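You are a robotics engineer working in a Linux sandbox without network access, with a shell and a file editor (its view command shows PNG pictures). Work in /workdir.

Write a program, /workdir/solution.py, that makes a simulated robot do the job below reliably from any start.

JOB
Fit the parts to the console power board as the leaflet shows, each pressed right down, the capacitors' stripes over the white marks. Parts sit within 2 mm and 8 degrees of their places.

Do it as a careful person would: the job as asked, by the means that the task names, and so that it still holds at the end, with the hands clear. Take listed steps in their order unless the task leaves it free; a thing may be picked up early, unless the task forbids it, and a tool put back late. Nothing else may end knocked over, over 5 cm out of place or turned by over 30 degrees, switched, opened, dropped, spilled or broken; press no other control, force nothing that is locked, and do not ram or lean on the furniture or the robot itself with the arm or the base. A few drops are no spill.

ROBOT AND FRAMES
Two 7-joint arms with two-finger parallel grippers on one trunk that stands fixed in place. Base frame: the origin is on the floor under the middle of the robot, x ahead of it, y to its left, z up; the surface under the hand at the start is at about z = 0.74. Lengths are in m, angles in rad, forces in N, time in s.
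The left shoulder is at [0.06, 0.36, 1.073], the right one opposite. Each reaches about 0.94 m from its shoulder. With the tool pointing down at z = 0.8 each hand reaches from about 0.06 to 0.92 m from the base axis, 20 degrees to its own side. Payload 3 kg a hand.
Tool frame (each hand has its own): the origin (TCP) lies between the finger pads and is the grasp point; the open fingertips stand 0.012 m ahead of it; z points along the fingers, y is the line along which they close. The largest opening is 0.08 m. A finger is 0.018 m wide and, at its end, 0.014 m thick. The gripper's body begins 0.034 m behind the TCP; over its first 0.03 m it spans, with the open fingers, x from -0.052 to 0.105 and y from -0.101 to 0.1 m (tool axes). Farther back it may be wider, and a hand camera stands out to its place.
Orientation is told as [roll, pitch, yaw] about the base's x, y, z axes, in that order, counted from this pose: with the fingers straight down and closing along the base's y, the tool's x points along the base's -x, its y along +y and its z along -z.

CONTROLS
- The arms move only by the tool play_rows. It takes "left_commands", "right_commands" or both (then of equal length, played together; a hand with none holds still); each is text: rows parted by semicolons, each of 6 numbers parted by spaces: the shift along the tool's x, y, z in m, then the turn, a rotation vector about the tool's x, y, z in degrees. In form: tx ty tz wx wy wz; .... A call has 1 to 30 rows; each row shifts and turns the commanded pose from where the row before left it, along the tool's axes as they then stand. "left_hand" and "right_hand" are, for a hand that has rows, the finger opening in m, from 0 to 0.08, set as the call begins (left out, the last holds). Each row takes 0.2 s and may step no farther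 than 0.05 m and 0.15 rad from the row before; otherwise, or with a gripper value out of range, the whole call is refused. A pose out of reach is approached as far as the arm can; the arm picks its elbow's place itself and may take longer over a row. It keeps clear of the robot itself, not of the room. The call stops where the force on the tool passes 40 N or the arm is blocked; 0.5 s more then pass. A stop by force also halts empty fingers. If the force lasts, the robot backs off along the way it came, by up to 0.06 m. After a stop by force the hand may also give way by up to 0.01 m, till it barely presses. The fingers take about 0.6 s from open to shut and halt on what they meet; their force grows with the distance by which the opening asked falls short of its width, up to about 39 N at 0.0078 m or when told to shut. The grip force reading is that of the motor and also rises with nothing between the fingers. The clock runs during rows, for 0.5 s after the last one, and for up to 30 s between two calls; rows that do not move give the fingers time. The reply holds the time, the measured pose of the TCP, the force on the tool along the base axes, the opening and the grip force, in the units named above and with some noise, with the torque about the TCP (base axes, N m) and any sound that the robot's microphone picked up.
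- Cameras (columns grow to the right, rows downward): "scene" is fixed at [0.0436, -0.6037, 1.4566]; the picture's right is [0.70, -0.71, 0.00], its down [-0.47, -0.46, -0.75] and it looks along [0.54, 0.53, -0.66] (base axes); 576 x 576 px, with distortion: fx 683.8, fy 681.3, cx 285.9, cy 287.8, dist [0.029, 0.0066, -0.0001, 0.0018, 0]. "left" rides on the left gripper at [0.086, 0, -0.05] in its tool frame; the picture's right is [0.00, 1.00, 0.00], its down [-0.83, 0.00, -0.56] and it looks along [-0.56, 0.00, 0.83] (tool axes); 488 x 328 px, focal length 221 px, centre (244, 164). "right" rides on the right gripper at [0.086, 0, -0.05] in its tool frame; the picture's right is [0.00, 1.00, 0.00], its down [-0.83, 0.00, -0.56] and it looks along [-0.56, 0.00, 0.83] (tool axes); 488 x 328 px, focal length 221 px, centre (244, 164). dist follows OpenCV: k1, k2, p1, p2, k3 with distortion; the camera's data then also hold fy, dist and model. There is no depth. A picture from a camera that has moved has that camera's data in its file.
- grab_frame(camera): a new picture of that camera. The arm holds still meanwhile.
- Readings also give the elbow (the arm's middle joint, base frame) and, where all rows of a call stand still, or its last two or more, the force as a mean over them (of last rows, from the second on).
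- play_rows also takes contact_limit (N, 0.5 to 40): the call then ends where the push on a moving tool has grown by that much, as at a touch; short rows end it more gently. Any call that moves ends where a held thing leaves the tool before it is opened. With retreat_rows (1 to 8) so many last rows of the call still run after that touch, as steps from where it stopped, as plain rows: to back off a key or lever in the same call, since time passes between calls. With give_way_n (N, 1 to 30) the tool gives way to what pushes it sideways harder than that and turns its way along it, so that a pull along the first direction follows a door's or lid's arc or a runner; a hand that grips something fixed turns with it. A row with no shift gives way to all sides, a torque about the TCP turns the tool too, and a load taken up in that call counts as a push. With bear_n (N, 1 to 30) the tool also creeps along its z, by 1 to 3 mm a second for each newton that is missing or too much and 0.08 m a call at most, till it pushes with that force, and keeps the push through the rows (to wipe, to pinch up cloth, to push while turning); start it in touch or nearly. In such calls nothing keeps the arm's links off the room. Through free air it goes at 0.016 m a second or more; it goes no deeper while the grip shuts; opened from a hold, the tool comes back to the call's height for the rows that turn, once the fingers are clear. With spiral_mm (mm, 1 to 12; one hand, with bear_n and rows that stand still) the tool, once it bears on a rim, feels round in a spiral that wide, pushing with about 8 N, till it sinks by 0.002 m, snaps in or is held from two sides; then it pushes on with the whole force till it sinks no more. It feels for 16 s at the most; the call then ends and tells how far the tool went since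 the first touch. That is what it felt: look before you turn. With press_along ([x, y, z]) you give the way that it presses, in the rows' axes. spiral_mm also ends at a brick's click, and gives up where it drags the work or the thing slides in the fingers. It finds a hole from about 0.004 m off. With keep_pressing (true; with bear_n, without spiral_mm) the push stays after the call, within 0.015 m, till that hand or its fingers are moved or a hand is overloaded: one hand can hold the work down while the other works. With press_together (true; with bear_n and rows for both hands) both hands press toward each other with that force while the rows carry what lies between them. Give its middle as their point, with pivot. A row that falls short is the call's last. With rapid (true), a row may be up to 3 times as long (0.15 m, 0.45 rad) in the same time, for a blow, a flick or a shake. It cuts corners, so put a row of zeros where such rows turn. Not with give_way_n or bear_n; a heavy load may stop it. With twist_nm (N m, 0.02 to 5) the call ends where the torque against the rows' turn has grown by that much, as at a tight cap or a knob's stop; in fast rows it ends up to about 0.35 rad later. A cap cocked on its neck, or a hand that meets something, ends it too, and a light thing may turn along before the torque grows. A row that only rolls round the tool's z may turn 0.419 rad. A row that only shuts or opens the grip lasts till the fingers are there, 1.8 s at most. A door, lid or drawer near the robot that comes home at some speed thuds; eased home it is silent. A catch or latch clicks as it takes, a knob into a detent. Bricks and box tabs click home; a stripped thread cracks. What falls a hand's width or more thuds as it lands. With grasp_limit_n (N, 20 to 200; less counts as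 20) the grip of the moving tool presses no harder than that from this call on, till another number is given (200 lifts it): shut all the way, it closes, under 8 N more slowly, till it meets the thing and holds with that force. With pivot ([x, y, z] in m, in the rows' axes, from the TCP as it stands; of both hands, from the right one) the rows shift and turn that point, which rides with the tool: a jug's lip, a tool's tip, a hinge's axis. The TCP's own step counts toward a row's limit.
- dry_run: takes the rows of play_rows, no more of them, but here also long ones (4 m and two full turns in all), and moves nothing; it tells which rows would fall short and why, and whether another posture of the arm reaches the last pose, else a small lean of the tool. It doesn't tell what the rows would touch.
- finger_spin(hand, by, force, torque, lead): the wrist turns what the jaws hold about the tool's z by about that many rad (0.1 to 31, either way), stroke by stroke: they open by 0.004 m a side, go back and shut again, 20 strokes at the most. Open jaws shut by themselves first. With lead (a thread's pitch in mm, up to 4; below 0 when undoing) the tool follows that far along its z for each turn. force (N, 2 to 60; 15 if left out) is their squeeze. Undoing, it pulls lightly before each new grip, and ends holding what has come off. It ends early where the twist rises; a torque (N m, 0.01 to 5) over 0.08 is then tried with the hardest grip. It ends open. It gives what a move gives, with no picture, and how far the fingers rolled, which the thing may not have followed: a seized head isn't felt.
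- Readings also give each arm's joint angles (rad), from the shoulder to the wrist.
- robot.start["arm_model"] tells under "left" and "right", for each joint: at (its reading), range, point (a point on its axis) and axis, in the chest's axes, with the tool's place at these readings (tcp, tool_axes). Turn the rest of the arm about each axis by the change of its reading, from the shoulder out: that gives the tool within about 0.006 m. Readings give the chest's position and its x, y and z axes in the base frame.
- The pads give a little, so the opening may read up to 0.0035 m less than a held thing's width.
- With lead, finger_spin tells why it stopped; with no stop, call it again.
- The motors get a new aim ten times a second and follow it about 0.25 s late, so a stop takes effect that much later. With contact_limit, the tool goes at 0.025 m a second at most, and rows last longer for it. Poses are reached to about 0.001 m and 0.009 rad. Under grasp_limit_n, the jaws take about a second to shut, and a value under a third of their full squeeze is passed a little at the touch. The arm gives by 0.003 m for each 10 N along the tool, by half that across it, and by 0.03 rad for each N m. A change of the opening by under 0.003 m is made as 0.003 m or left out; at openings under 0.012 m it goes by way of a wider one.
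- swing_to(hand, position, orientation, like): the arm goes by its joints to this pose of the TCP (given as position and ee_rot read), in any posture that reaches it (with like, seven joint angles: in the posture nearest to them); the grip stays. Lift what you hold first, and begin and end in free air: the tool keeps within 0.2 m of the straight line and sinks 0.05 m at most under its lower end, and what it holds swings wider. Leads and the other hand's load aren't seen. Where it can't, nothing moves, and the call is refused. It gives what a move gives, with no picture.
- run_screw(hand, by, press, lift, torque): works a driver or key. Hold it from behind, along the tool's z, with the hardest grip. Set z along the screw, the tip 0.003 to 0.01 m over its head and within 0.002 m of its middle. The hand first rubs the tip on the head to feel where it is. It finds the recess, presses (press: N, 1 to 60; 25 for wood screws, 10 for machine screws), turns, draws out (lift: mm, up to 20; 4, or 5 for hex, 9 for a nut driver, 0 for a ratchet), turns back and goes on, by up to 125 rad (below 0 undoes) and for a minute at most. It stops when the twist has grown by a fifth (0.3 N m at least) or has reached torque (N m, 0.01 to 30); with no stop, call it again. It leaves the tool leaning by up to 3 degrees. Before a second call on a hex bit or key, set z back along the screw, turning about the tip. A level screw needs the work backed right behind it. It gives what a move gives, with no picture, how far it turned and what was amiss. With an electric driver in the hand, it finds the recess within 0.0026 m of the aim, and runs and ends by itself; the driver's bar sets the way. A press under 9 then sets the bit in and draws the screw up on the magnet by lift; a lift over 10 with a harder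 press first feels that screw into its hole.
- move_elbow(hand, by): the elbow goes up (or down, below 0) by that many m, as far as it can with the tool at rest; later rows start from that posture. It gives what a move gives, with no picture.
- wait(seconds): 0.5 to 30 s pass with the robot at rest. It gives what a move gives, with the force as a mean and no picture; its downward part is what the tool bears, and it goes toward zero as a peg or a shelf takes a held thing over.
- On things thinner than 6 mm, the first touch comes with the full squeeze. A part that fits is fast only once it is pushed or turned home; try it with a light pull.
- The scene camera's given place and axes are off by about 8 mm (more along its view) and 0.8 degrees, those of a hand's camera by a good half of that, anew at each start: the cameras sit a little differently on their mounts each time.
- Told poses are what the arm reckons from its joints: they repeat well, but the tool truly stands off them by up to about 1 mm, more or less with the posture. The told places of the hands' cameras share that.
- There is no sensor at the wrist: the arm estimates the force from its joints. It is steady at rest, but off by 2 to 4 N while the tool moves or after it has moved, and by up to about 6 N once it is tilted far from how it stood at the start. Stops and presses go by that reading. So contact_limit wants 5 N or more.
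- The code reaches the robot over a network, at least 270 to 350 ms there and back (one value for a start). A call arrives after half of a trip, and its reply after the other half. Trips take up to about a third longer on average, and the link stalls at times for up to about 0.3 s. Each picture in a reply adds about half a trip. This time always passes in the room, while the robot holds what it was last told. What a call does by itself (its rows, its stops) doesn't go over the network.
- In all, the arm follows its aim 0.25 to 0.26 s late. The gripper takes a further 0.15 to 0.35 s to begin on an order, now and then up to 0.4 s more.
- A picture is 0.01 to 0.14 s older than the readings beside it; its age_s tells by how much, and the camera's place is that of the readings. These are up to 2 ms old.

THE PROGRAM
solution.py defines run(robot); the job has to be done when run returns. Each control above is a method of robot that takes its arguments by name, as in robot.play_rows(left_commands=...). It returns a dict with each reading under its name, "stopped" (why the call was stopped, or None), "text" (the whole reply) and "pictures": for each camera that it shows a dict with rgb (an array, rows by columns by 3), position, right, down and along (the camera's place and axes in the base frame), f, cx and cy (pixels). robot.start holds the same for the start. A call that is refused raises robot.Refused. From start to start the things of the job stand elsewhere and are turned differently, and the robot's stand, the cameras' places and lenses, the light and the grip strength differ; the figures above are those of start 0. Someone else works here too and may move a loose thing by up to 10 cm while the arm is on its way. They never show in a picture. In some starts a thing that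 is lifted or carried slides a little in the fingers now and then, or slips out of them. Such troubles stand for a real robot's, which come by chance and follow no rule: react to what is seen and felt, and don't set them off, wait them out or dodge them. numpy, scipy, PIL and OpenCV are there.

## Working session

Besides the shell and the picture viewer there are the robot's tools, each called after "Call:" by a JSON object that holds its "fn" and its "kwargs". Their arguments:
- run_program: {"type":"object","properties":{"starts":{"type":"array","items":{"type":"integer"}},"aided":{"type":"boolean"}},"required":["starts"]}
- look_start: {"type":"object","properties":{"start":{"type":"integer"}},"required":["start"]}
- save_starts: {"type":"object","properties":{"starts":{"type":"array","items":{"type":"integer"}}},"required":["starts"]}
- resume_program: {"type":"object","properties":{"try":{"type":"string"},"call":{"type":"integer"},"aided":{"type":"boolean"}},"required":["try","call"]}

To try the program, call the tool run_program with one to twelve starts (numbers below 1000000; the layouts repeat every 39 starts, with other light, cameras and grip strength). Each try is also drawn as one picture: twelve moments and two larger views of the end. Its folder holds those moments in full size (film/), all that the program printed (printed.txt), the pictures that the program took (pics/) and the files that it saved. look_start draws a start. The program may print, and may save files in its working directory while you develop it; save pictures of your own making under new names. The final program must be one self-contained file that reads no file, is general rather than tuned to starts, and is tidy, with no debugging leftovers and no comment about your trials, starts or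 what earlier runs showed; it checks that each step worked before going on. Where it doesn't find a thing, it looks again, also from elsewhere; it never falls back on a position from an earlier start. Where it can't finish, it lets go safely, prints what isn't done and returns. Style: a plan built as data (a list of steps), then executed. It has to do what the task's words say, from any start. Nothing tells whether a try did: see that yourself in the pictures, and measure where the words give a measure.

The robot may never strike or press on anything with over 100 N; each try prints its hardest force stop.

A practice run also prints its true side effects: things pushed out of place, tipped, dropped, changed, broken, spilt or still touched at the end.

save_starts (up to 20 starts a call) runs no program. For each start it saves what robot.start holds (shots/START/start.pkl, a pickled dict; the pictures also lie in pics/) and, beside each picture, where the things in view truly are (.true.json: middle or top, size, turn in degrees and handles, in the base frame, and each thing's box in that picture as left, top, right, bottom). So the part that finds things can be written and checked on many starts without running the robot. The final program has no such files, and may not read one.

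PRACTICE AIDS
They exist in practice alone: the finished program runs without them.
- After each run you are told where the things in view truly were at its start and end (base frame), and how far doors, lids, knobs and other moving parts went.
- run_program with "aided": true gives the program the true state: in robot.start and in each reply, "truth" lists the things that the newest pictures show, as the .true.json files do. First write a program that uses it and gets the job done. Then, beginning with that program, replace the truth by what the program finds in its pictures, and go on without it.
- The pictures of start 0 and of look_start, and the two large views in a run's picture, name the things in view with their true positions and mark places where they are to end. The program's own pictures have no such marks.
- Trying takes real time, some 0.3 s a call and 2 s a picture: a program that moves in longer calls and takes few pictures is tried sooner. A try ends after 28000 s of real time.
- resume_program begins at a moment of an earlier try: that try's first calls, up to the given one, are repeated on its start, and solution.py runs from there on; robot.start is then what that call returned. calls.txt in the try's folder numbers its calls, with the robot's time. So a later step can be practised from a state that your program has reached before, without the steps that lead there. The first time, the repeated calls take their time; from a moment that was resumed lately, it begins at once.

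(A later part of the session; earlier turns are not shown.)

```bash
cd /workdir && cat src/50_search.py src/60_solids.py src/65_arms.py
```

```text
# ------------------------------------------------------------------ searching for loose parts

CELL = 1.5 * MM
LAYER = 3 * MM
DIRECTIONS = 6
NAMES = list(MATERIALS)


def resting_turns(kind):
    """The orientations, up to a turn about the vertical, in which a part can rest."""
    on_side = [frame(X, Z), frame(X, -Z), frame(X, Y), frame(X, -Y)]
    if kind.either_way:
        on_side = on_side[::2]
    if min(kind.size) < 0.5 * max(kind.size) and not kind.round:
        on_side = [R for R in on_side if abs(R[2, np.argmin(kind.size)]) > 0.5]
    return on_side + [np.eye(3), turn(X, 180)]


class Template:
    """A resting part seen from above: points with their materials, and points on its edges."""

    def __init__(self, kind, rotation):
        corners = kind.shape.corners @ rotation.T
        low, high = corners.min(0), corners.max(0)
        self.rest = pose(-np.r_[(low + high)[:2] / 2, low[2]], rotation)
        self.yaws = np.arange(0, 180 if kind.either_way and abs(rotation[2, 2]) > 0.5 else 360, 12)
        fine, half = 3, 20
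        above = pose((0, 0, 2.0), np.diag([1.0, -1, -1]))
        lens = np.array([2.0 / CELL, half, half])
        labels, nearness = draw(kind.shape, inverse(above) @ self.rest, lens, (0, 0, 2 * half, 2 * half), fine)
        channel = np.array([-1] + [NAMES.index(name) for name in kind.shape.materials])[labels]
        height = np.clip(2.0 - 1 / np.maximum(nearness, 1e-6), 0, high[2] - low[2]).astype(np.float32)
        if kind.round and abs(rotation[2, 2]) < 0.5:
            height = np.minimum(height, 0.75 * height.max())
        rows, columns = np.indices(labels.shape)
        plane = np.dstack([(columns + 0.5) / fine - 0.5 - half, half + 0.5 - (rows + 0.5) / fine]) * CELL

        pins = channel == NAMES.index("pin")
        inside = (channel >= 0) & (((rows % 6 == 1) & (columns % 6 == 1)) | (pins & (rows % 3 == 1) & (columns % 3 == 1)))
        self.areas = np.column_stack([plane[inside], height[inside]])
        self.channels = channel[inside]
        self.area_weights = np.where(pins[inside], 4.5, 9.0).astype(np.float32)

        relief = blurred(np.dstack([channel == c for c in np.unique(channel)] + [height / (5 * MM)]).astype(np.float32), 1)
        gx, gy = cv2.Sobel(relief, -1, 1, 0), -cv2.Sobel(relief, -1, 0, 1)
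        strength = np.sum(gx ** 2 + gy ** 2, -1)
        free = strength > 6
        chosen = []
        for row, column in sorted(zip(*np.nonzero(free)), key=lambda at: -strength[at]):
            if free[row, column]:
                chosen.append((row, column))
                free[max(row - 3, 0):row + 4, max(column - 3, 0):column + 4] = False
        chosen = tuple(np.transpose(chosen[::2]))
        self.edges = np.column_stack([plane[chosen], cv2.dilate(height, np.ones((5, 5), np.uint8))[chosen]])
        self.normals = 0.5 * np.degrees(np.arctan2(2 * np.sum(gx * gy, -1), np.sum(gx ** 2 - gy ** 2, -1)))[chosen]
        self.total = self.area_weights.sum() + EDGE_WEIGHT * len(self.edges)


EDGE_WEIGHT = 14.0
SHADES = 40


@cache
def templates(name):
    return [Template(KINDS[name], rotation) for rotation in resting_turns(KINDS[name])]


@cache
def material_table():
    """For every colour: how much better each material explains it than the mat or the table does."""
    levels = (np.arange(SHADES, dtype=np.float32) + 0.5) ** 1.5 * (2.2 / SHADES ** 1.5)
    seen = np.stack(np.meshgrid(levels, levels, levels, indexing="ij"), -1).reshape(-1, 3)
    costs = np.column_stack([mismatch(seen * 1.6, nearest_shade(seen, name, 0.02) * 1.6) for name in NAMES])
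    ground = costs[:, :2].min(1, keepdims=True)
    return np.column_stack([ground - costs, ground]).astype(np.float32)


def material_scores(image, on_pad):
    """The table's rows for each pixel; black counts as ground where a pad is expected."""
    bins = np.minimum(SHADES * (np.maximum(image, 0) / 2.2) ** (1 / 1.5), SHADES - 1).astype(np.int32)
    scores = material_table()[(bins[..., 0] * SHADES + bins[..., 1]) * SHADES + bins[..., 2]]
    return scores - (on_pad * np.maximum(scores[..., NAMES.index("black")], 0))[..., None]


def edge_scores(image):
    """How clearly an edge of each direction runs through each pixel."""
    image = np.log(image + 0.15)
    gx, gy = cv2.Sobel(image, -1, 1, 0, scale=0.25), cv2.Sobel(image, -1, 0, 1, scale=0.25)
    xx, xy, yy = (np.sum(a * b, -1, keepdims=True) for a, b in ((gx, gx), (gx, gy), (gy, gy)))
    twice = np.radians(np.arange(DIRECTIONS, dtype=np.float32) * 360 / DIRECTIONS)
    return np.maximum((xx - yy) * np.cos(twice) + 2 * xy * np.sin(twice), -0.3 * (xx + yy)) / (xx + yy + 0.06) - 0.2


def evidence(views, centre, half, floor, layers):
    """Material and edge scores on level planes round a point, averaged over the views that see it."""
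    count = 2 * half + 1
    total = np.zeros((layers, count, count, len(NAMES) + 1 + DIRECTIONS), np.float32)
    weight = np.zeros((layers, count, count, 1), np.float32)
    across = np.arange(-half, half + 1) * CELL
    grid = np.stack(np.meshgrid(floor + np.arange(layers) * LAYER, centre[1] + across, centre[0] + across, indexing="ij")[::-1], -1)
    for view in views:
        on_pad = view.ground == GROUNDS.index("pad")
        image = np.dstack([blurred(view.colours, 0.7), view.hidden + 1, on_pad]).astype(np.float32)
        flat = np.vstack([view.flat(image, pose((0, 0, floor + layer * LAYER)), centre, (half * CELL,) * 2, CELL)
                          for layer in range(layers)])
        depths = ((grid - view.camera[:3, 3]) @ view.camera[:3, 2]).reshape(flat.shape[:2])
        seen = (flat[..., 3] > 0.99) & ((flat[..., 3] - 1) * depths < 1)
        seen = cv2.erode(seen.astype(np.uint8), np.ones((3, 3), np.uint8))
        scores = np.dstack([material_scores(flat[..., :3], flat[..., 4]), edge_scores(flat[..., :3])])
        total += (scores * seen[..., None]).reshape(total.shape)
        weight += seen.reshape(weight.shape)
    return total / np.maximum(weight, 1)


def propose(names, views, centre, reach, levels):
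    """Rough resting poses for kinds of parts near a point, best first: (score, name, pose).

    `levels` are the heights of what a part may rest on there."""
    radius = int(np.ceil(reach / CELL))
    half = radius + 18
    floor = min(levels)
    layers = int((max(levels) - floor + 45 * MM) / LAYER) + 1
    volume = evidence(views, centre, half, floor, layers)
    strides = np.array(volume.strides[:3])[::-1] // volume.itemsize
    steps = np.array([(i, j) for i in range(-radius, radius + 1) for j in range(-radius, radius + 1)])
    bases = (steps + half) @ strides[:2]
    values = volume.ravel()
    found = []
    for name, level in itertools.product(names, levels):
        for template in templates(name):
            points = np.vstack([template.areas, template.edges])
            weights = np.r_[template.area_weights, np.full(len(template.edges), EDGE_WEIGHT, np.float32)]
            spins = np.array([turn(Z, yaw) for yaw in template.yaws])
            cells = np.round((points @ spins.transpose(0, 2, 1) + (0, 0, level - floor)) / (CELL, CELL, LAYER))
            bins = np.round((template.normals + template.yaws[:, None]) * DIRECTIONS / 180) % DIRECTIONS
            channels = np.hstack([np.tile(template.channels, (len(spins), 1)), len(NAMES) + 1 + bins])
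            offsets = (cells @ strides + channels).astype(np.int32)
            sparse = np.flatnonzero(np.all((steps + radius) % 2 == 0, axis=1))
            scores = values[bases[sparse, None, None] + offsets] @ weights
            for _ in range(2):
                step, spin = np.unravel_index(np.argmax(scores), scores.shape)
                scores[:, (spin + np.arange(-3, 4)) % len(spins)] = -np.inf
                near = np.flatnonzero(np.abs(steps - steps[sparse[step]]).max(1) <= 1)
                close = (spin + np.arange(-1, 2)) % len(spins)
                exact = values[bases[near, None, None] + offsets[close]] @ weights
                step, spin = np.unravel_index(np.argmax(exact), exact.shape)
                T = pose((*(centre + steps[near[step]] * CELL), level), spins[close[spin]]) @ template.rest
                found.append((exact.max() / template.total ** 0.4, name, T))
    return sorted(found, key=lambda item: -item[0])


# --------------------------------------------------------------------------------- clearances

FAR = 30 * MM


@dataclass
class Solids:
    """Boxes, and cylinders about their own z axis, for checking clearances."""
    centres: np.ndarray
    axes: np.ndarray
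    halves: np.ndarray
    round: np.ndarray

    def __add__(self, other):
        return Solids(*(np.concatenate(pair) for pair in zip(vars(self).values(), vars(other).values())))

    def __getitem__(self, index):
        return Solids(*(column[index] for column in vars(self).values()))

    def at(self, poses):
        """The solids at one pose, or at each of several."""
        poses = np.reshape(poses, (-1, 1, 4, 4))
        centres = (poses[..., :3, :3] @ self.centres[..., None])[..., 0] + poses[..., :3, 3]
        return Solids(centres.reshape(-1, 3), (poses[..., :3, :3] @ self.axes).reshape(-1, 3, 3),
                      np.tile(self.halves, (len(poses), 1)), np.tile(self.round, len(poses)))

    def extent(self, direction):
        """The least and the greatest reach of all the solids along a direction."""
        middles, spans = self.centres @ direction, self.reach(np.reshape(direction, (1, 3)))[:, 0]
        return np.min(middles - spans), np.max(middles + spans)

    def reach(self, directions):
        """How far each solid reaches from its centre along each of its directions."""
        spans = np.abs(directions @ self.axes) * self.halves[:, None]
        return np.where(self.round[:, None], np.hypot(spans[..., 0], spans[..., 1]) + spans[..., 2], spans.sum(-1))


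def solid(x, y, z, round=False):
    """One solid from its extents in mm; a side given as one number reaches that far both ways."""
    ends = np.array([(-side, side) if np.isscalar(side) else side for side in (x, y, z)]) * MM
    return Solids(ends.mean(1)[None], np.eye(3)[None], np.diff(ends).T / 2, np.array([round]))


NOTHING = solid(0, 0, 0)[:0]


def gaps(moving, poses, fixed, far=FAR):
    """For each pose of the moving solids, a lower bound of their distance to the fixed ones, `far` at most."""
    placed = moving.at(poses)
    if not len(placed.round):
        return np.zeros(0)
    spans = placed.reach(np.eye(3))
    low, high = (placed.centres - spans).min(0) - far, (placed.centres + spans).max(0) + far
    fixed = fixed[np.all(np.abs(fixed.centres - (low + high) / 2) < fixed.reach(np.eye(3)) + (high - low) / 2, 1)]
    result = np.full(len(placed.round), far)
    apart = np.abs(placed.centres[:, None] - fixed.centres)
    apart -= spans[:, None] + fixed.reach(np.eye(3))
    first, second = np.nonzero(apart.max(-1) < far)
    for start in range(0, len(first), 4000):
        a, b = placed[first[start:start + 4000]], fixed[second[start:start + 4000]]
        offset = (b.centres - a.centres)[:, None]
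        own, other = a.axes.transpose(0, 2, 1), b.axes.transpose(0, 2, 1)
        radial = [offset - np.sum(offset * axes[:, 2:], -1, keepdims=True) * axes[:, 2:] for axes in (own, other)]
        directions = np.concatenate([own, other, *radial, np.cross(own[:, :, None], other[:, None]).reshape(-1, 9, 3)], 1)
        length = np.linalg.norm(directions, axis=-1)
        spaces = np.abs(np.sum(directions * offset, -1)) - a.reach(directions) - b.reach(directions)
        spaces = np.where(length > 1e-4, spaces / np.maximum(length, 1e-4), -1)
        np.minimum.at(result, first[start:start + 4000], spaces.max(1))
    return result.reshape(-1, len(moving.round)).min(1)


HAND_BODY = (solid(21, 101, (-97, -34)) + solid((-52, -22), 15, (-80, -45))
             + solid((72, 106), 15, (-78, -47)) + solid((20, 75), 15, (-88, -58))
             + solid(45, 45, (-230, -97), round=True) + solid(22, 101, (-140, -97)))


@cache
def finger_solids(opening, narrowest=None, spare=0.0):
    """The room that the fingers take at one opening, or on their way to a narrower one; `spare` widens them."""
    outer, inner = opening / MM / 2, (opening if narrowest is None else narrowest) / MM / 2
    fingers = NOTHING
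    for side in (1, -1):
        for half, start, end, z in ((8.8, 0, 14.4, (-6, 12)), (9.5, 0, 20.3, (-16, -6)), (10.5, 6, 26, (-34, -16))):
            fingers += solid(half + spare / MM, sorted((side * (inner + start), side * (outer + end))), z)
    return fingers


@cache
def part_solids(name, with_pins=True):
    kind = KINDS[name]
    body = solid(kind.size[0] / 2, kind.size[1] / 2, (0, kind.size[2]), kind.round)
    bounds = np.abs(body.centres) + body.halves + 1e-6
    for flat in (solid(*sides) for sides in kind.flats):
        if np.any(np.abs(flat.centres) + flat.halves > bounds):
            body += flat
    (x0, y0), (x1, y1) = np.min(kind.pins, 0) - 0.8, np.max(kind.pins, 0) + 0.8
    return body + solid((x0, x1), (y0, y1), (-PIN_LENGTH, 0)) if with_pins else body

# --------------------------------------------------------------------------------------- arms

OPEN = 0.08
CAMERA_PLACE = np.array([0.086, 0.0, -0.05])
CAMERA_AXIS = np.array([-0.5625, 0.0, 0.8268])


class Trouble(Exception):
    """A step did not go as planned."""


class Chain:
    """The joints of one arm, to tell beforehand what it can reach."""

    def __init__(self, model, chest):
        self.zero = np.array(model["at"])
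        self.low, self.high = np.transpose(model["range"])
        self.low[3] = 0.5
        self.points = apply(chest, model["point"])
        self.axes = np.array(model["axis"]) @ chest[:3, :3].T
        self.axes /= np.linalg.norm(self.axes, axis=1, keepdims=True)
        self.home = chest @ pose(model["tcp"], frame(model["tool_axes"][2], model["tool_axes"][0]))

    def forward(self, joints):
        """The tool's pose and its Jacobian."""
        R, shift = np.eye(3), np.zeros(3)
        axes, points = np.empty((2, 7, 3))
        for i, angle in enumerate(joints - self.zero):
            axes[i], points[i] = R @ self.axes[i], R @ self.points[i] + shift
            R = R @ cv2.Rodrigues(self.axes[i] * angle)[0]
            shift = points[i] - R @ self.points[i]
        T = pose(shift, R) @ self.home
        return T, np.vstack([np.cross(axes, T[:3, 3] - points).T, axes.T])

    def follow(self, joints, path):
        """The joint angles at the end of a path of poses, or None if the arm cannot follow it."""
        for goal in path:
            for _ in range(8):
                T, J = self.forward(joints)
                error = np.r_[goal[:3, 3] - T[:3, 3], cv2.Rodrigues(goal[:3, :3] @ T[:3, :3].T)[0].ravel()]
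                if np.linalg.norm(error) < 4e-3:
                    break
                ease = np.clip(np.minimum(joints - self.low, self.high - joints) / 0.4, 0.15, 1)
                pull = -0.15 * joints * (np.arange(7) == 2)
                step = pull + ease * (J.T @ np.linalg.solve((J * ease) @ J.T + 2e-4 * np.eye(6), error - J @ pull))
                joints = np.clip(joints + step / max(1, np.abs(step).max() / 0.5), self.low + 0.06, self.high - 0.06)
            else:
                return None
        return joints

    def strain(self, joints):
        """From 0 in an easy posture to about 1 at the end of a joint's range."""
        room = np.minimum(joints - self.low, self.high - joints) / np.r_[np.full(6, 0.5), 0.25]
        return np.sum(np.clip(1 - room, 0, 1) ** 2)


def yaw_and_lean(T):
    """A tool's orientation as a turn about the vertical (degrees) and a lean (rotation vector)."""
    axis = np.cross(-Z, T[:3, 2])
    lean = axis * np.arctan2(np.linalg.norm(axis), -T[2, 2]) / max(np.linalg.norm(axis), 1e-9)
    level = cv2.Rodrigues(-lean)[0] @ T[:3, :3] @ FINGERS_DOWN
    return np.degrees(np.arctan2(level[1, 0], level[0, 0])), lean


def nearest_turn(angle, near):
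    return near + (angle - near + 180) % 360 - 180


def straight(start, goal, stride=0.035, twist=7.0):
    """Poses along the straight way to a goal, the start left out."""
    count = int(max(1, np.ceil(distance(start, goal) / stride), np.ceil(angle_between(start, goal) / twist)))
    return [between(start, goal, (i + 1) / count) for i in range(count)]


class Arm:
    """One arm: its newest readings, its aim, its camera's calibration and what it holds."""

    def __init__(self, hand, start):
        self.hand = hand
        self.side = SIDE[hand]
        self.chain = Chain(start["arm_model"][hand], pose(start["chest position"], np.transpose(start["chest axes"])))
        self.wrist_middle = (self.chain.low[6] + self.chain.high[6]) / 2
        self.park = pose((0.50, 0.45 * self.side, 1.01), pointing())
        self.mount = np.eye(4)
        self.card = None
        self.load = None            # the part that it holds, posed in the tool frame
        self.span = OPEN            # the opening at which the fingers met that part
        self.read(start)
        self.aim = self.tool
        self.rest = self.chain.follow(self.joints, straight(self.tool, self.park))

    def read(self, reply):
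        rotation = Rotation.from_euler("xyz", reply[f"{self.hand}_ee_rot"]).as_matrix() @ FINGERS_DOWN
        self.tool = pose(reply[f"{self.hand}_position"], rotation)
        self.joints = np.array(reply[f"{self.hand}_joint angles"])
        self.opening = reply[f"{self.hand}_opening"]
        self.force = np.array(reply[f"{self.hand}_contact_force"])

    def solids(self):
        """The hand with its load, in the tool frame."""
        hand = HAND_BODY + finger_solids(self.opening)
        return hand + part_solids(self.load.name).at(self.load.pose) if self.load else hand

    def bearing(self, T):
        x, y, _ = T[:3, 3] - self.chain.points[0]
        return np.degrees(np.arctan2(y, x))

    def sweep(self, start, wrist, goal, stride=0.035, twist=7.0):
        """Poses from a start, with that angle of the last joint, to a goal, turning as the wrist allows."""
        (yaw0, lean0), (yaw1, lean1) = yaw_and_lean(start), yaw_and_lean(goal)
        yaw0 = nearest_turn(yaw0, self.bearing(start) + self.side * np.degrees(wrist))
        yaw1 = nearest_turn(yaw1, self.bearing(goal) + self.side * np.degrees(self.wrist_middle))
        turning = np.hypot(yaw1 - yaw0, np.degrees(np.linalg.norm(lean1 - lean0)))
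        count = int(max(1, np.ceil(distance(start, goal) / stride), np.ceil(turning / twist)))
        return [pose(start[:3, 3] + share * (goal[:3, 3] - start[:3, 3]),
                     cv2.Rodrigues(lean0 + share * (lean1 - lean0))[0] @ pointing(yaw0 + share * (yaw1 - yaw0)))
                for share in np.arange(1, count + 1) / count]

    def strain_at(self, goal):
        """How awkward a pose is for this arm; infinite if it is out of reach or too far on the other's side."""
        across = -self.side * apply(goal, -0.1 * Z)[1]
        if across > 0.22:
            return np.inf
        joints = self.rest.copy()
        joints[0] -= self.side * np.radians(self.bearing(goal) - self.bearing(self.park))
        joints = self.chain.follow(joints, self.sweep(self.chain.forward(joints)[0], joints[6], goal, 0.12, 25))
        return np.inf if joints is None else self.chain.strain(joints) + 2 * max(0.0, across)

    def rows(self, path):
        """A path from the present aim in the robot's notation."""
        steps = (to_vector(inverse(last) @ goal) for last, goal in zip([self.aim, *path], path))
        text = "; ".join(" ".join(f"{value:.6f}" for value in (*step[:3], *np.degrees(step[3:]))) for step in steps)
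        return {f"{self.hand}_commands": text}


class Rig:
    """The robot: moves along lists of poses, works the fingers and takes pictures."""

    def __init__(self, robot):
        self.robot = robot
        self.arms = {hand: Arm(hand, robot.start) for hand in HANDS}
        self.lost_at = None         # where a part was last known to be before it went missing

    def other(self, arm):
        return self.arms[OTHER[arm.hand]]

    def take(self, reply):
        for arm in self.arms.values():
            arm.read(reply)
            if distance(arm.tool, arm.aim) > 6 * MM or angle_between(arm.tool, arm.aim) > 2.5:
                arm.aim = arm.tool
        for arm in self.arms.values():
            if arm.load and arm.opening < 0.5 * arm.span:
                arm.load, arm.aim, self.lost_at = None, arm.tool, arm.tool[:3, 3]
                raise Trouble(f"the part slipped out of the {arm.hand} hand")
        return reply

    def play(self, arm, path, opening=None, **options):
        """Send the tool through the poses, one row each, and return the last reply."""
        if opening is not None:
            options[f"{arm.hand}_hand"] = float(np.clip(opening, 0, OPEN))
        for first in range(0, len(path), 30):
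            rows, arm.aim = arm.rows(path[first:first + 30]), path[first:first + 30][-1]
            try:
                reply = self.take(self.robot.play_rows(**rows, **options))
            except self.robot.Refused as refusal:
                arm.aim = arm.tool
                raise Trouble(f"the robot refused a move: {refusal}") from refusal
            if reply["stopped"] or "bear_n" in options or arm.aim is arm.tool:
                arm.aim = arm.tool
                break
        return reply

    def can_follow(self, arm, path):
        text = self.robot.dry_run(**arm.rows(path[::-int(np.ceil(len(path) / 30))][::-1]))["text"]
        if text != "every row is in reach": trace("  dry:", text[text.find("("):][:150])  # DBG
        return "would" not in text

    def unwind(self, arm):
        """Bring an arm that stands at its parking place back into its easy posture."""
        if np.abs(arm.joints - arm.rest).max() > 0.35:
            with suppress(self.robot.Refused):
                self.take(self.robot.swing_to(hand=arm.hand, position=list(arm.park[:3, 3]), orientation=[0, 0, 0],
                                              like=list(arm.rest)))
                arm.aim = arm.tool

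    def move(self, arm, path, opening=None, **options):
        """Follow a path through free air and make sure that the tool got to its end."""
        reply = self.play(arm, [*path, path[-1]], opening, **options)
        if reply["stopped"]:
            raise Trouble(f"the {arm.hand} arm was stopped: {reply['stopped']}")
        if distance(arm.tool, path[-1]) > 6 * MM or angle_between(arm.tool, path[-1]) > 2.5:
            raise Trouble(f"the {arm.hand} arm fell short of its goal")

    def slide(self, arm, goal, stride=0.01, **options):
        self.move(arm, straight(arm.aim, goal, stride), **options)

    def settle(self, arm, goal):
        """Take out what friction in the joints has left between the tool and a pose close by."""
        for _ in range(2):
            if distance(arm.tool, goal) > 0.6 * MM or angle_between(arm.tool, goal) > 0.5:
                before = to_vector(inverse(goal) @ arm.tool)  # DBG
                arm.aim = arm.tool
                self.play(arm, [goal])
                trace("    settle", before * [1e3, 1e3, 1e3, 57, 57, 57], to_vector(inverse(goal) @ arm.tool) * [1e3, 1e3, 1e3, 57, 57, 57])  # DBG

    def grip(self, arm, opening):
        """Set the fingers and wait until they are there."""
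        self.play(arm, [arm.aim] * 5, opening)

    def look(self, arm, even_out=True):
        picture = self.robot.grab_frame(camera=arm.hand)["pictures"][arm.hand]
        told = pose(picture["position"], frame(picture["along"], picture["right"]))
        view = View(arm.hand, picture["rgb"], np.array([picture["f"], picture["cx"], picture["cy"]]),
                    told, told @ arm.mount, arm.tool, arm.opening)
        view.hidden = finger_nearness(view, view.tool, view.opening)
        if arm.card is not None:
            view.colours = balanced(view.rgb, arm.card, even_out)
        return view


def viewpoint(target, away, rotation):
    """The tool pose, so turned, at which its camera looks straight at a point from that far away."""
    return pose(target - rotation @ (CAMERA_PLACE + away * CAMERA_AXIS), rotation)
```

```bash
cd /workdir && cat src/70_bench.py
```

```text
# ---------------------------------------------------------------------------------- the bench

PAD_BOXES = [((x - width / 2, x + width / 2), (y - depth / 2, y + depth / 2), (0, 9)) for (x, y), (width, depth) in PADS]
MAT_BOX, TICKET_BOX = (330, 150, (-8, 0)), ((-319, -241), (140, 151), (0, 47))
TRAY_SOLIDS = sum((solid(*sides) for sides in PAD_BOXES + [MAT_BOX, TICKET_BOX]), solid(900, (-178, 600), (-40, -8)))
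TRAY_SHAPE = Shape([face for sides in PAD_BOXES for face in box(*sides, "pad")] + box(*MAT_BOX, "mat")
                   + box(*TICKET_BOX, "other") + box((-462, 500), (-173, 330), (-9, -8), "table"))
BOARD_SOLIDS = solid(119, 69, (-18, 1))
BOARD_SHAPE = Shape(box(112, 63, (-1, 0), "board") + box(121, 71, (-18, -8), "other") + box(116, 66, (-8, -1), "other"))
LEAFLET_LEAN = pose(rotation=turn(X, -20))
LEAFLET_SOLIDS = (solid(210, (0, 6), (0, 282)).at(LEAFLET_LEAN) + solid(210, (0, 193), (0, 8))
                  + solid(210, (-30, 0), (0, 282)).at(pose(193 * MM * Y, turn(X, 20))))
SURE = 40.0                     # the lead from which it is clear which way round a part is
LEAFLET_SHAPE = Shape(prism(0, [(-3, 0), (195, 0), (96, 268)], -212, 212, "other"))


@dataclass(eq=False)
class Part:
    """A part: its kind, and its pose in the frame of the base or of the tool that holds it."""
    name: str
    pose: np.ndarray
    gain: float = 0.0           # the area (mm2) that it explains in a picture
    share: float = 0.0          # the same as a share of its outline
    pins: float = 0.0           # that share for its pins
    merit: float = 0.0          # the gain over all pictures, the pins counting fourfold
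    lead: float = 0.0           # how much all pictures so far favour it over itself turned by half

    @property
    def middle(self):
        return apply(self.pose, KINDS[self.name].middle)

    @property
    def credible(self):
        return self.gain > 15 and self.share > 0.45 * KINDS[self.name].distinct


def fitted_part(name, T, views, **options):
    """The part at the pose near T that fits the pictures best."""
    T, areas = fit_shape(KINDS[name].shape, T, views, **options)
    gain, cover, pin_gain, pin_cover = areas.sum(0)
    return Part(name, T, gain / max(1, np.count_nonzero(areas[:, 1])), gain / max(cover, 1.0),
                pin_gain / max(pin_cover, 10.0), gain + 3 * pin_gain)


def refined(part, views, **options):
    return fitted_part(part.name, part.pose, views, stages=(1, 0.5, 0, 0, 0), **options)


def turned(part, rotation):
    """The pose of a part after a turn about its middle, told in its own axes."""
    middle = KINDS[part.name].middle
    return part.pose @ pose(middle - rotation @ middle, rotation)


def best_turned(part, rotations, views, **options):
    """The part that fits the pictures best after one of these turns."""
    rivals = [fitted_part(part.name, turned(part, rotation), views, stages=(1, 0.5, 0), **options) for rotation in rotations]
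    return refined(max(rivals, key=lambda rival: rival.merit), views, **options)


def best_way_round(part, before, views, **options):
    """The part as it is, or turned in one of the ways that look nearly alike; `before` is what was known of it."""
    kind = KINDS[part.name]
    if part.pins < 0.2:
        rival = best_turned(part, [turn(X, 180), turn(Y, 180)], views, **options)
        trace("    upside down?", round(part.merit), round(rival.merit), round(part.pins, 2), round(rival.pins, 2))  # DBG
        part = rival if rival.merit > part.merit + 0.6 * min(before.lead, SURE) else part
    if kind.round:
        rival = best_turned(part, [turn(Z, angle) for angle in (45, 90, 135, 225, 270, 315)], views, **options)
        part = rival if rival.merit > part.merit else part
    if kind.either_way:
        return replace(part, lead=SURE)
    rival = best_turned(part, [turn(Z, 180)], views, **options)
    same_axis = max(0.0, part.pose[:3, 2] @ before.pose[:3, 2])
    lead = part.merit - rival.merit + min(before.lead, 2 * SURE) * same_axis * (part.pose[:3, 0] @ before.pose[:3, 0])
    trace("    ways", round(part.merit), round(rival.merit), "had", round(before.lead), "now", round(lead))  # DBG
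    return replace(part if lead > 0 else rival, lead=abs(lead))


def align(guess, inner, outer, views, images, reach):
    """The pose on the table at which the images are highest at `inner` points and lowest at `outer` ones."""
    for step, count, twist in ((6 * MM, round(reach / (6 * MM)), 2.0), (2 * MM, 3, 0.8), (0.7 * MM, 2, 0.25)):
        shifts = np.arange(-count, count + 1) * step
        poses = guess @ np.array([pose((x, y, 0), turn(Z, yaw)) for yaw in np.arange(-2, 3) * twist
                                  for x in shifts for y in shifts])
        sides = [points @ poses[:, :3, :3].transpose(0, 2, 1) + poses[:, None, :3, 3] for points in (inner, outer)]
        scores = np.zeros(len(poses))
        for view, image in zip(views, images):
            (high, seen), (low, also_seen) = (view.sample(image, points) for points in sides)
            scores += np.sum(np.tanh(high - low) * (seen & also_seen), 1)
        guess = poses[np.argmax(scores)]
    return guess


class Bench:
    """What is known of the things on the table."""

    def __init__(self, board):
        self.board = board
        self.tray = board @ pose((0, -40 * MM, -BOARD_HEIGHT))
        self.leaflet = board @ pose((0, 118.5 * MM, -BOARD_HEIGHT - MAT_THICKNESS))
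        self.leaflet_found = False
        self.loose = []
        self.fitted = []

    def seat(self, place):
        """The pose of the part that belongs on a footprint."""
        return self.board @ pose((*np.array(PLACES[place][1]) * MM, 0))

    def fixtures(self):
        shifts = [0.0] if self.leaflet_found else [-0.12, 0.12]
        solids = (TRAY_SOLIDS.at(self.tray) + BOARD_SOLIDS.at(self.board)
                  + LEAFLET_SOLIDS.at([self.leaflet @ pose(shift * X) for shift in shifts]))
        for place in self.fitted:
            solids += part_solids(PLACES[place][0], False).at(self.seat(place))
        return solids

    def obstacles(self, but=None):
        return sum((part_solids(part.name).at(part.pose) for part in self.loose if part is not but), self.fixtures())

    def locate_tray(self, views):
        """The tray, by its dark pads on the green mat."""
        sides = np.array([(1, 0), (-1, 0), (0, 1), (0, -1)])
        inner, outer = (np.array([[*np.add(middle, side * (np.array(size) / 2 + margin)), height]
                                  for middle, size in PADS for side in sides]) * MM
                        for margin, height in ((-2, 9), (2, 0)))
        images = [-2.5 * blurred(view.colours[..., 1], 1.2) for view in views]
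        self.tray = align(self.tray, inner, outer, views, images, 0.05)

    def locate_leaflet(self, views):
        """The leaflet, by its white margin."""
        inner, outer = (apply(LEAFLET_LEAN, np.array(
            [(side * (210 + margin), 0, height) for side in (-1, 1) for height in range(10, 150, 12)]
            + [(along, 0, 2 - margin) for along in range(-200, 201, 25)]) * MM) for margin in (-4, 4))
        images = [6 * np.log(blurred(view.rgb[..., 0] + np.float32(20), 0.8)) for view in views]
        self.leaflet = align(self.leaflet, inner, outer, views, images, 0.11)
        self.leaflet_found = True

    def locate_board(self, views):
        """The board, by the edge of its deep green."""
        edge = [((x, side * 63), (0, side)) for x in range(-100, 101, 10) for side in (1, -1)]
        edge += [((side * 112, y), (side, 0)) for y in range(-50, 51, 6) for side in (1, -1)]
        inner, outer = (np.array([[*np.add(point, np.multiply(out, margin)), 0] for point, out in edge]) * MM
                        for margin in (-3, 3))
        images = [blurred(3 * np.log((view.colours[..., 1] + 0.1) / (view.colours[..., 0] + 0.1)), 1.0) for view in views]
        self.board = align(self.board, inner, outer, views, images, 0.11)

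    def track_board(self, view):
        """Follow the board, which gives a little to every press, by the free footprints in a view; tell if any show."""
        marks = []
        for place in PLACES.keys() - self.fitted:
            centre = np.array(PLACES[place][1]) * MM
            half = (np.array(KINDS[PLACES[place][0]].size[:2]) / 2 + 3) * MM
            grid = [[*(centre + half * share), 0] for share in itertools.product((-0.7, 0, 0.7), repeat=2)]
            away = np.linalg.norm(self.seat(place)[:3, 3] - view.camera[:3, 3])
            if away < 0.22 and view.sample(view.ground, apply(self.board, grid))[1].sum() >= 5:
                offset, score = match_print(view, self.board, centre, half, 8 * MM, 0.35 * MM)
                marks += [(*centre, *offset, 0.25 * MM * (away / 0.12) ** 2)] if score > 0.55 else []
                trace("      mark", place, offset * 1e3, round(score, 2), round(away, 2))  # DBG
        if not marks:
            return False
        x, y, dx, dy, spread = np.transpose(sorted(marks))

        def errors(v):
            return np.r_[(v[0] - v[2] * y - dx) / spread, (v[1] + v[2] * x - dy) / spread, v / (4 * MM, 4 * MM, 0.01)]

        u, v, angle = least_squares(errors, [np.median(dx), np.median(dy), 0], loss="soft_l1", x_scale=(MM, MM, 0.01)).x
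        self.board = self.board @ pose((u, v, 0), turn(Z, np.degrees(angle)))
        trace("  board moved", np.array([u * 1e3, v * 1e3, np.degrees(angle)]), len(marks))  # DBG
        return True

    def backdrop(self, view):
        """Note in a view what it shows where no loose part lies, and what may hide one."""
        things = [(TRAY_SHAPE, self.tray), (BOARD_SHAPE, self.board), (LEAFLET_SHAPE, self.leaflet)]
        things += [(KINDS[PLACES[place][0]].shape, self.seat(place)) for place in self.fitted]
        window = (0, 0, *view.rgb.shape[1::-1])
        ground, nearest = np.zeros(view.rgb.shape[:2], np.uint8), np.zeros(view.rgb.shape[:2], np.float32)
        for shape, T in things:
            labels, nearness = draw(shape, inverse(view.camera) @ T, view.lens, window)
            codes = np.array([0] + [GROUNDS.index(name if name in GROUNDS else "other") for name in shape.materials], np.uint8)
            ground, nearest = np.where(nearness > nearest, codes[labels], ground), np.maximum(nearness, nearest)
        flat = np.isin(ground, [GROUNDS.index(name) for name in ("table", "mat", "board")])
        view.hidden = np.maximum(view.hidden, np.where(flat, 0, nearest / (1 + 4 * MM * nearest)))
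        view.ground = ground.copy()
        for name, width in (("other", 7), ("pad", 3)):
            code = GROUNDS.index(name)
            view.ground[cv2.dilate((ground == code).astype(np.uint8), np.ones((width, width), np.uint8)) > 0] = code
        return view

    def levels(self, point):
        """The heights of what a part may rest on at a point."""
        x, y, _ = apply(inverse(self.tray), point)
        inside_mat = min(TRAY_HALF - np.abs([x, y]))
        inside_board = min(BOARD_HALF - np.abs(apply(inverse(self.board), point)[:2]))
        on_pad = any(np.all(np.abs((x, y) - np.array(middle) * MM) < (np.array(size) / 2 + 6) * MM) for middle, size in PADS)
        choices = ((-MAT_THICKNESS, inside_mat < 8 * MM), (0.0, inside_mat > -12 * MM and inside_board < 8 * MM),
                   (PAD_HEIGHT, on_pad), (BOARD_HEIGHT, inside_board > -8 * MM))
        return [self.tray[2, 3] + height for height, possible in choices if possible]

    def is_safe(self, point, floor):
        """Whether a part that rests at that height can be slid to a point without tipping over an edge."""
        u, v, _ = apply(inverse(self.tray), point)
        inside_mat = min(TRAY_HALF - np.abs([u, v]))
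        return abs(u) < 0.42 and -0.135 < v < 0.3 and (inside_mat > 8 * MM or floor < self.tray[2, 3] - 4 * MM)

    def oddities(self, views, centre, half):
        """Points of the table at which the views show something that is not accounted for."""
        step, heights = 2 * MM, (2 * MM, 9 * MM, 16 * MM)
        plain = [GROUNDS.index(name) for name in ("table", "mat", "pad")]
        total = np.zeros((len(heights), *(np.round(2 * half[::-1] / step).astype(int) + 1), 2), np.float32)
        for view in views:
            smooth = blurred(view.colours, 0.7)
            odd = material_scores(smooth, view.ground == GROUNDS.index("pad"))[..., -1]
            ripple = blurred(np.abs(smooth[..., 1] - blurred(smooth[..., 1], 3)), 1.5)
            bare = cv2.erode((view.ground == GROUNDS.index("table")).astype(np.uint8), np.ones((9, 9), np.uint8))
            odd = np.maximum(odd, bare * np.minimum(4 * ripple, 0.6))
            for part in self.loose:
                labels = draw(KINDS[part.name].shape, inverse(view.camera) @ part.pose, view.lens, (0, 0, *odd.shape[::-1]))[0]
                odd[cv2.dilate(labels, np.ones((7, 7), np.uint8)) > 0] = 0
            usable = np.isin(view.ground, plain) & (view.hidden * (view.camera[2, 3] - self.tray[2, 3] - 0.03) < 1)
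            image = np.dstack([odd * usable, usable]).astype(np.float32)
            total += np.array([view.flat(image, self.tray @ pose(height * Z), centre, half, step) for height in heights])
        level = np.max([blurred(layer[..., 0] / np.maximum(layer[..., 1], 0.9), 2) for layer in total], 0)
        rows, columns = np.nonzero((level == cv2.dilate(level, np.ones((13, 13), np.uint8))) & (level > 0.2))
        order = np.argsort(-level[rows, columns])
        spots = np.column_stack([columns, rows])[order] * step + centre - half
        return apply(self.tray, np.column_stack([spots, np.full(len(spots), 8 * MM)]))

    @staticmethod
    def best_views(views, point, count=4):
        """The nearest views that show a point and the space round it."""
        around = point + 12 * MM * np.array([X, Y, -X, -Y]) + 4 * MM * Z
        good = [view for view in views if view.sample(view.ground, around)[1].sum() >= 3]
        return sorted(good, key=lambda view: np.sum((view.camera[:3, 3] - point) ** 2) / (view.camera[2, 3] - point[2]))[:count]

    def identify(self, names, views, point, reach):
        """The kind and pose of part that explains the views round a point best."""
        proposals = propose(names, views, point[:2], reach, self.levels(point))
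        kinds = list(dict.fromkeys(name for _, name, _ in proposals))[:4]
        tries = [item for rank, kind in enumerate(kinds)
                 for item in [item for item in proposals if item[1] == kind][:(3, 2, 2, 1)[rank]]]
        rough = sorted((fitted_part(name, T, views, stages=(1.5, 1.5, 1, 0.5, 0)) for _, name, T in tries),
                       key=lambda part: -part.gain)
        return max((refined(part, views) for part in rough[:2]), key=lambda part: part.gain)

    def can_rest(self, part):
        """Whether a part lies on the fixed things, neither deep inside them nor in the air."""
        fixed = self.fixtures()
        return (gaps(part_solids(part.name, False), part.pose, fixed)[0] > -5 * MM
                and gaps(part_solids(part.name), part.pose, fixed)[0] < 6 * MM)

    def clashes(self, part):
        """The loose parts that would share their room with this one."""
        body = part_solids(part.name, False)
        return [other for other in self.loose
                if gaps(body, part.pose, part_solids(other.name, False).at(other.pose))[0] < -4 * MM]

    def discover(self, views, centre, half):
        """Add the parts that the views show in a region of the tray's frame and that are not yet known."""
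        for spot in self.oddities(views, np.asarray(centre), np.asarray(half)):
            near = self.best_views(views, spot)
            if not near or any(np.linalg.norm((part.middle - spot)[:2]) < 16 * MM for part in self.loose):
                continue
            part = self.identify(self.wanted(), near, spot, 12 * MM)
            trace("  spot", spot * 1e3, len(near), part.name, part.middle * 1e3, round(part.gain), round(part.share, 2))  # DBG
            rivals = self.clashes(part)
            if part.credible and self.can_rest(part) and all(part.gain > rival.gain for rival in rivals):
                self.loose = [other for other in self.loose if other not in rivals] + [part]

    def review(self, views, target):
        """Check the parts round a target against new, close views; return the target as it now lies, or None."""
        point = target.middle
        self.loose = [part for part in self.loose if part is not target]
        for part in list(self.loose):
            near = self.best_views(views, part.middle)
            if near and np.linalg.norm(part.middle - point) < 0.08:
                fresh = fitted_part(part.name, part.pose, near, stages=(1, 0.5, 0) if len(near) > 1 else ())
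                self.loose.remove(part)
                self.loose += [fresh] if fresh.credible else []
        near, found = self.best_views(views, point), None
        if len(near) > 1:
            kept = fitted_part(target.name, target.pose, near)
            found = max(kept, self.identify(self.wanted(), near, point, 7 * MM), key=lambda part: part.gain)
            found = best_way_round(refined(found, near), replace(target, lead=0.0), near)
            trace("  review", target.name, "->", found.name, found.middle * 1e3, found.pose[2, :3], round(kept.gain), round(found.gain), round(found.share, 2))  # DBG
        if found and found.credible and self.can_rest(found):
            self.loose = [part for part in self.loose if part not in self.clashes(found)] + [found]
        self.discover(views, apply(inverse(self.tray), point)[:2], (0.09, 0.09))
        return found if found in self.loose and found.name == target.name else None

    def wanted(self):
        """The kinds of the parts that are not yet fitted."""
        return list(dict.fromkeys(kind for place, (kind, _) in PLACES.items() if place not in self.fitted))
```

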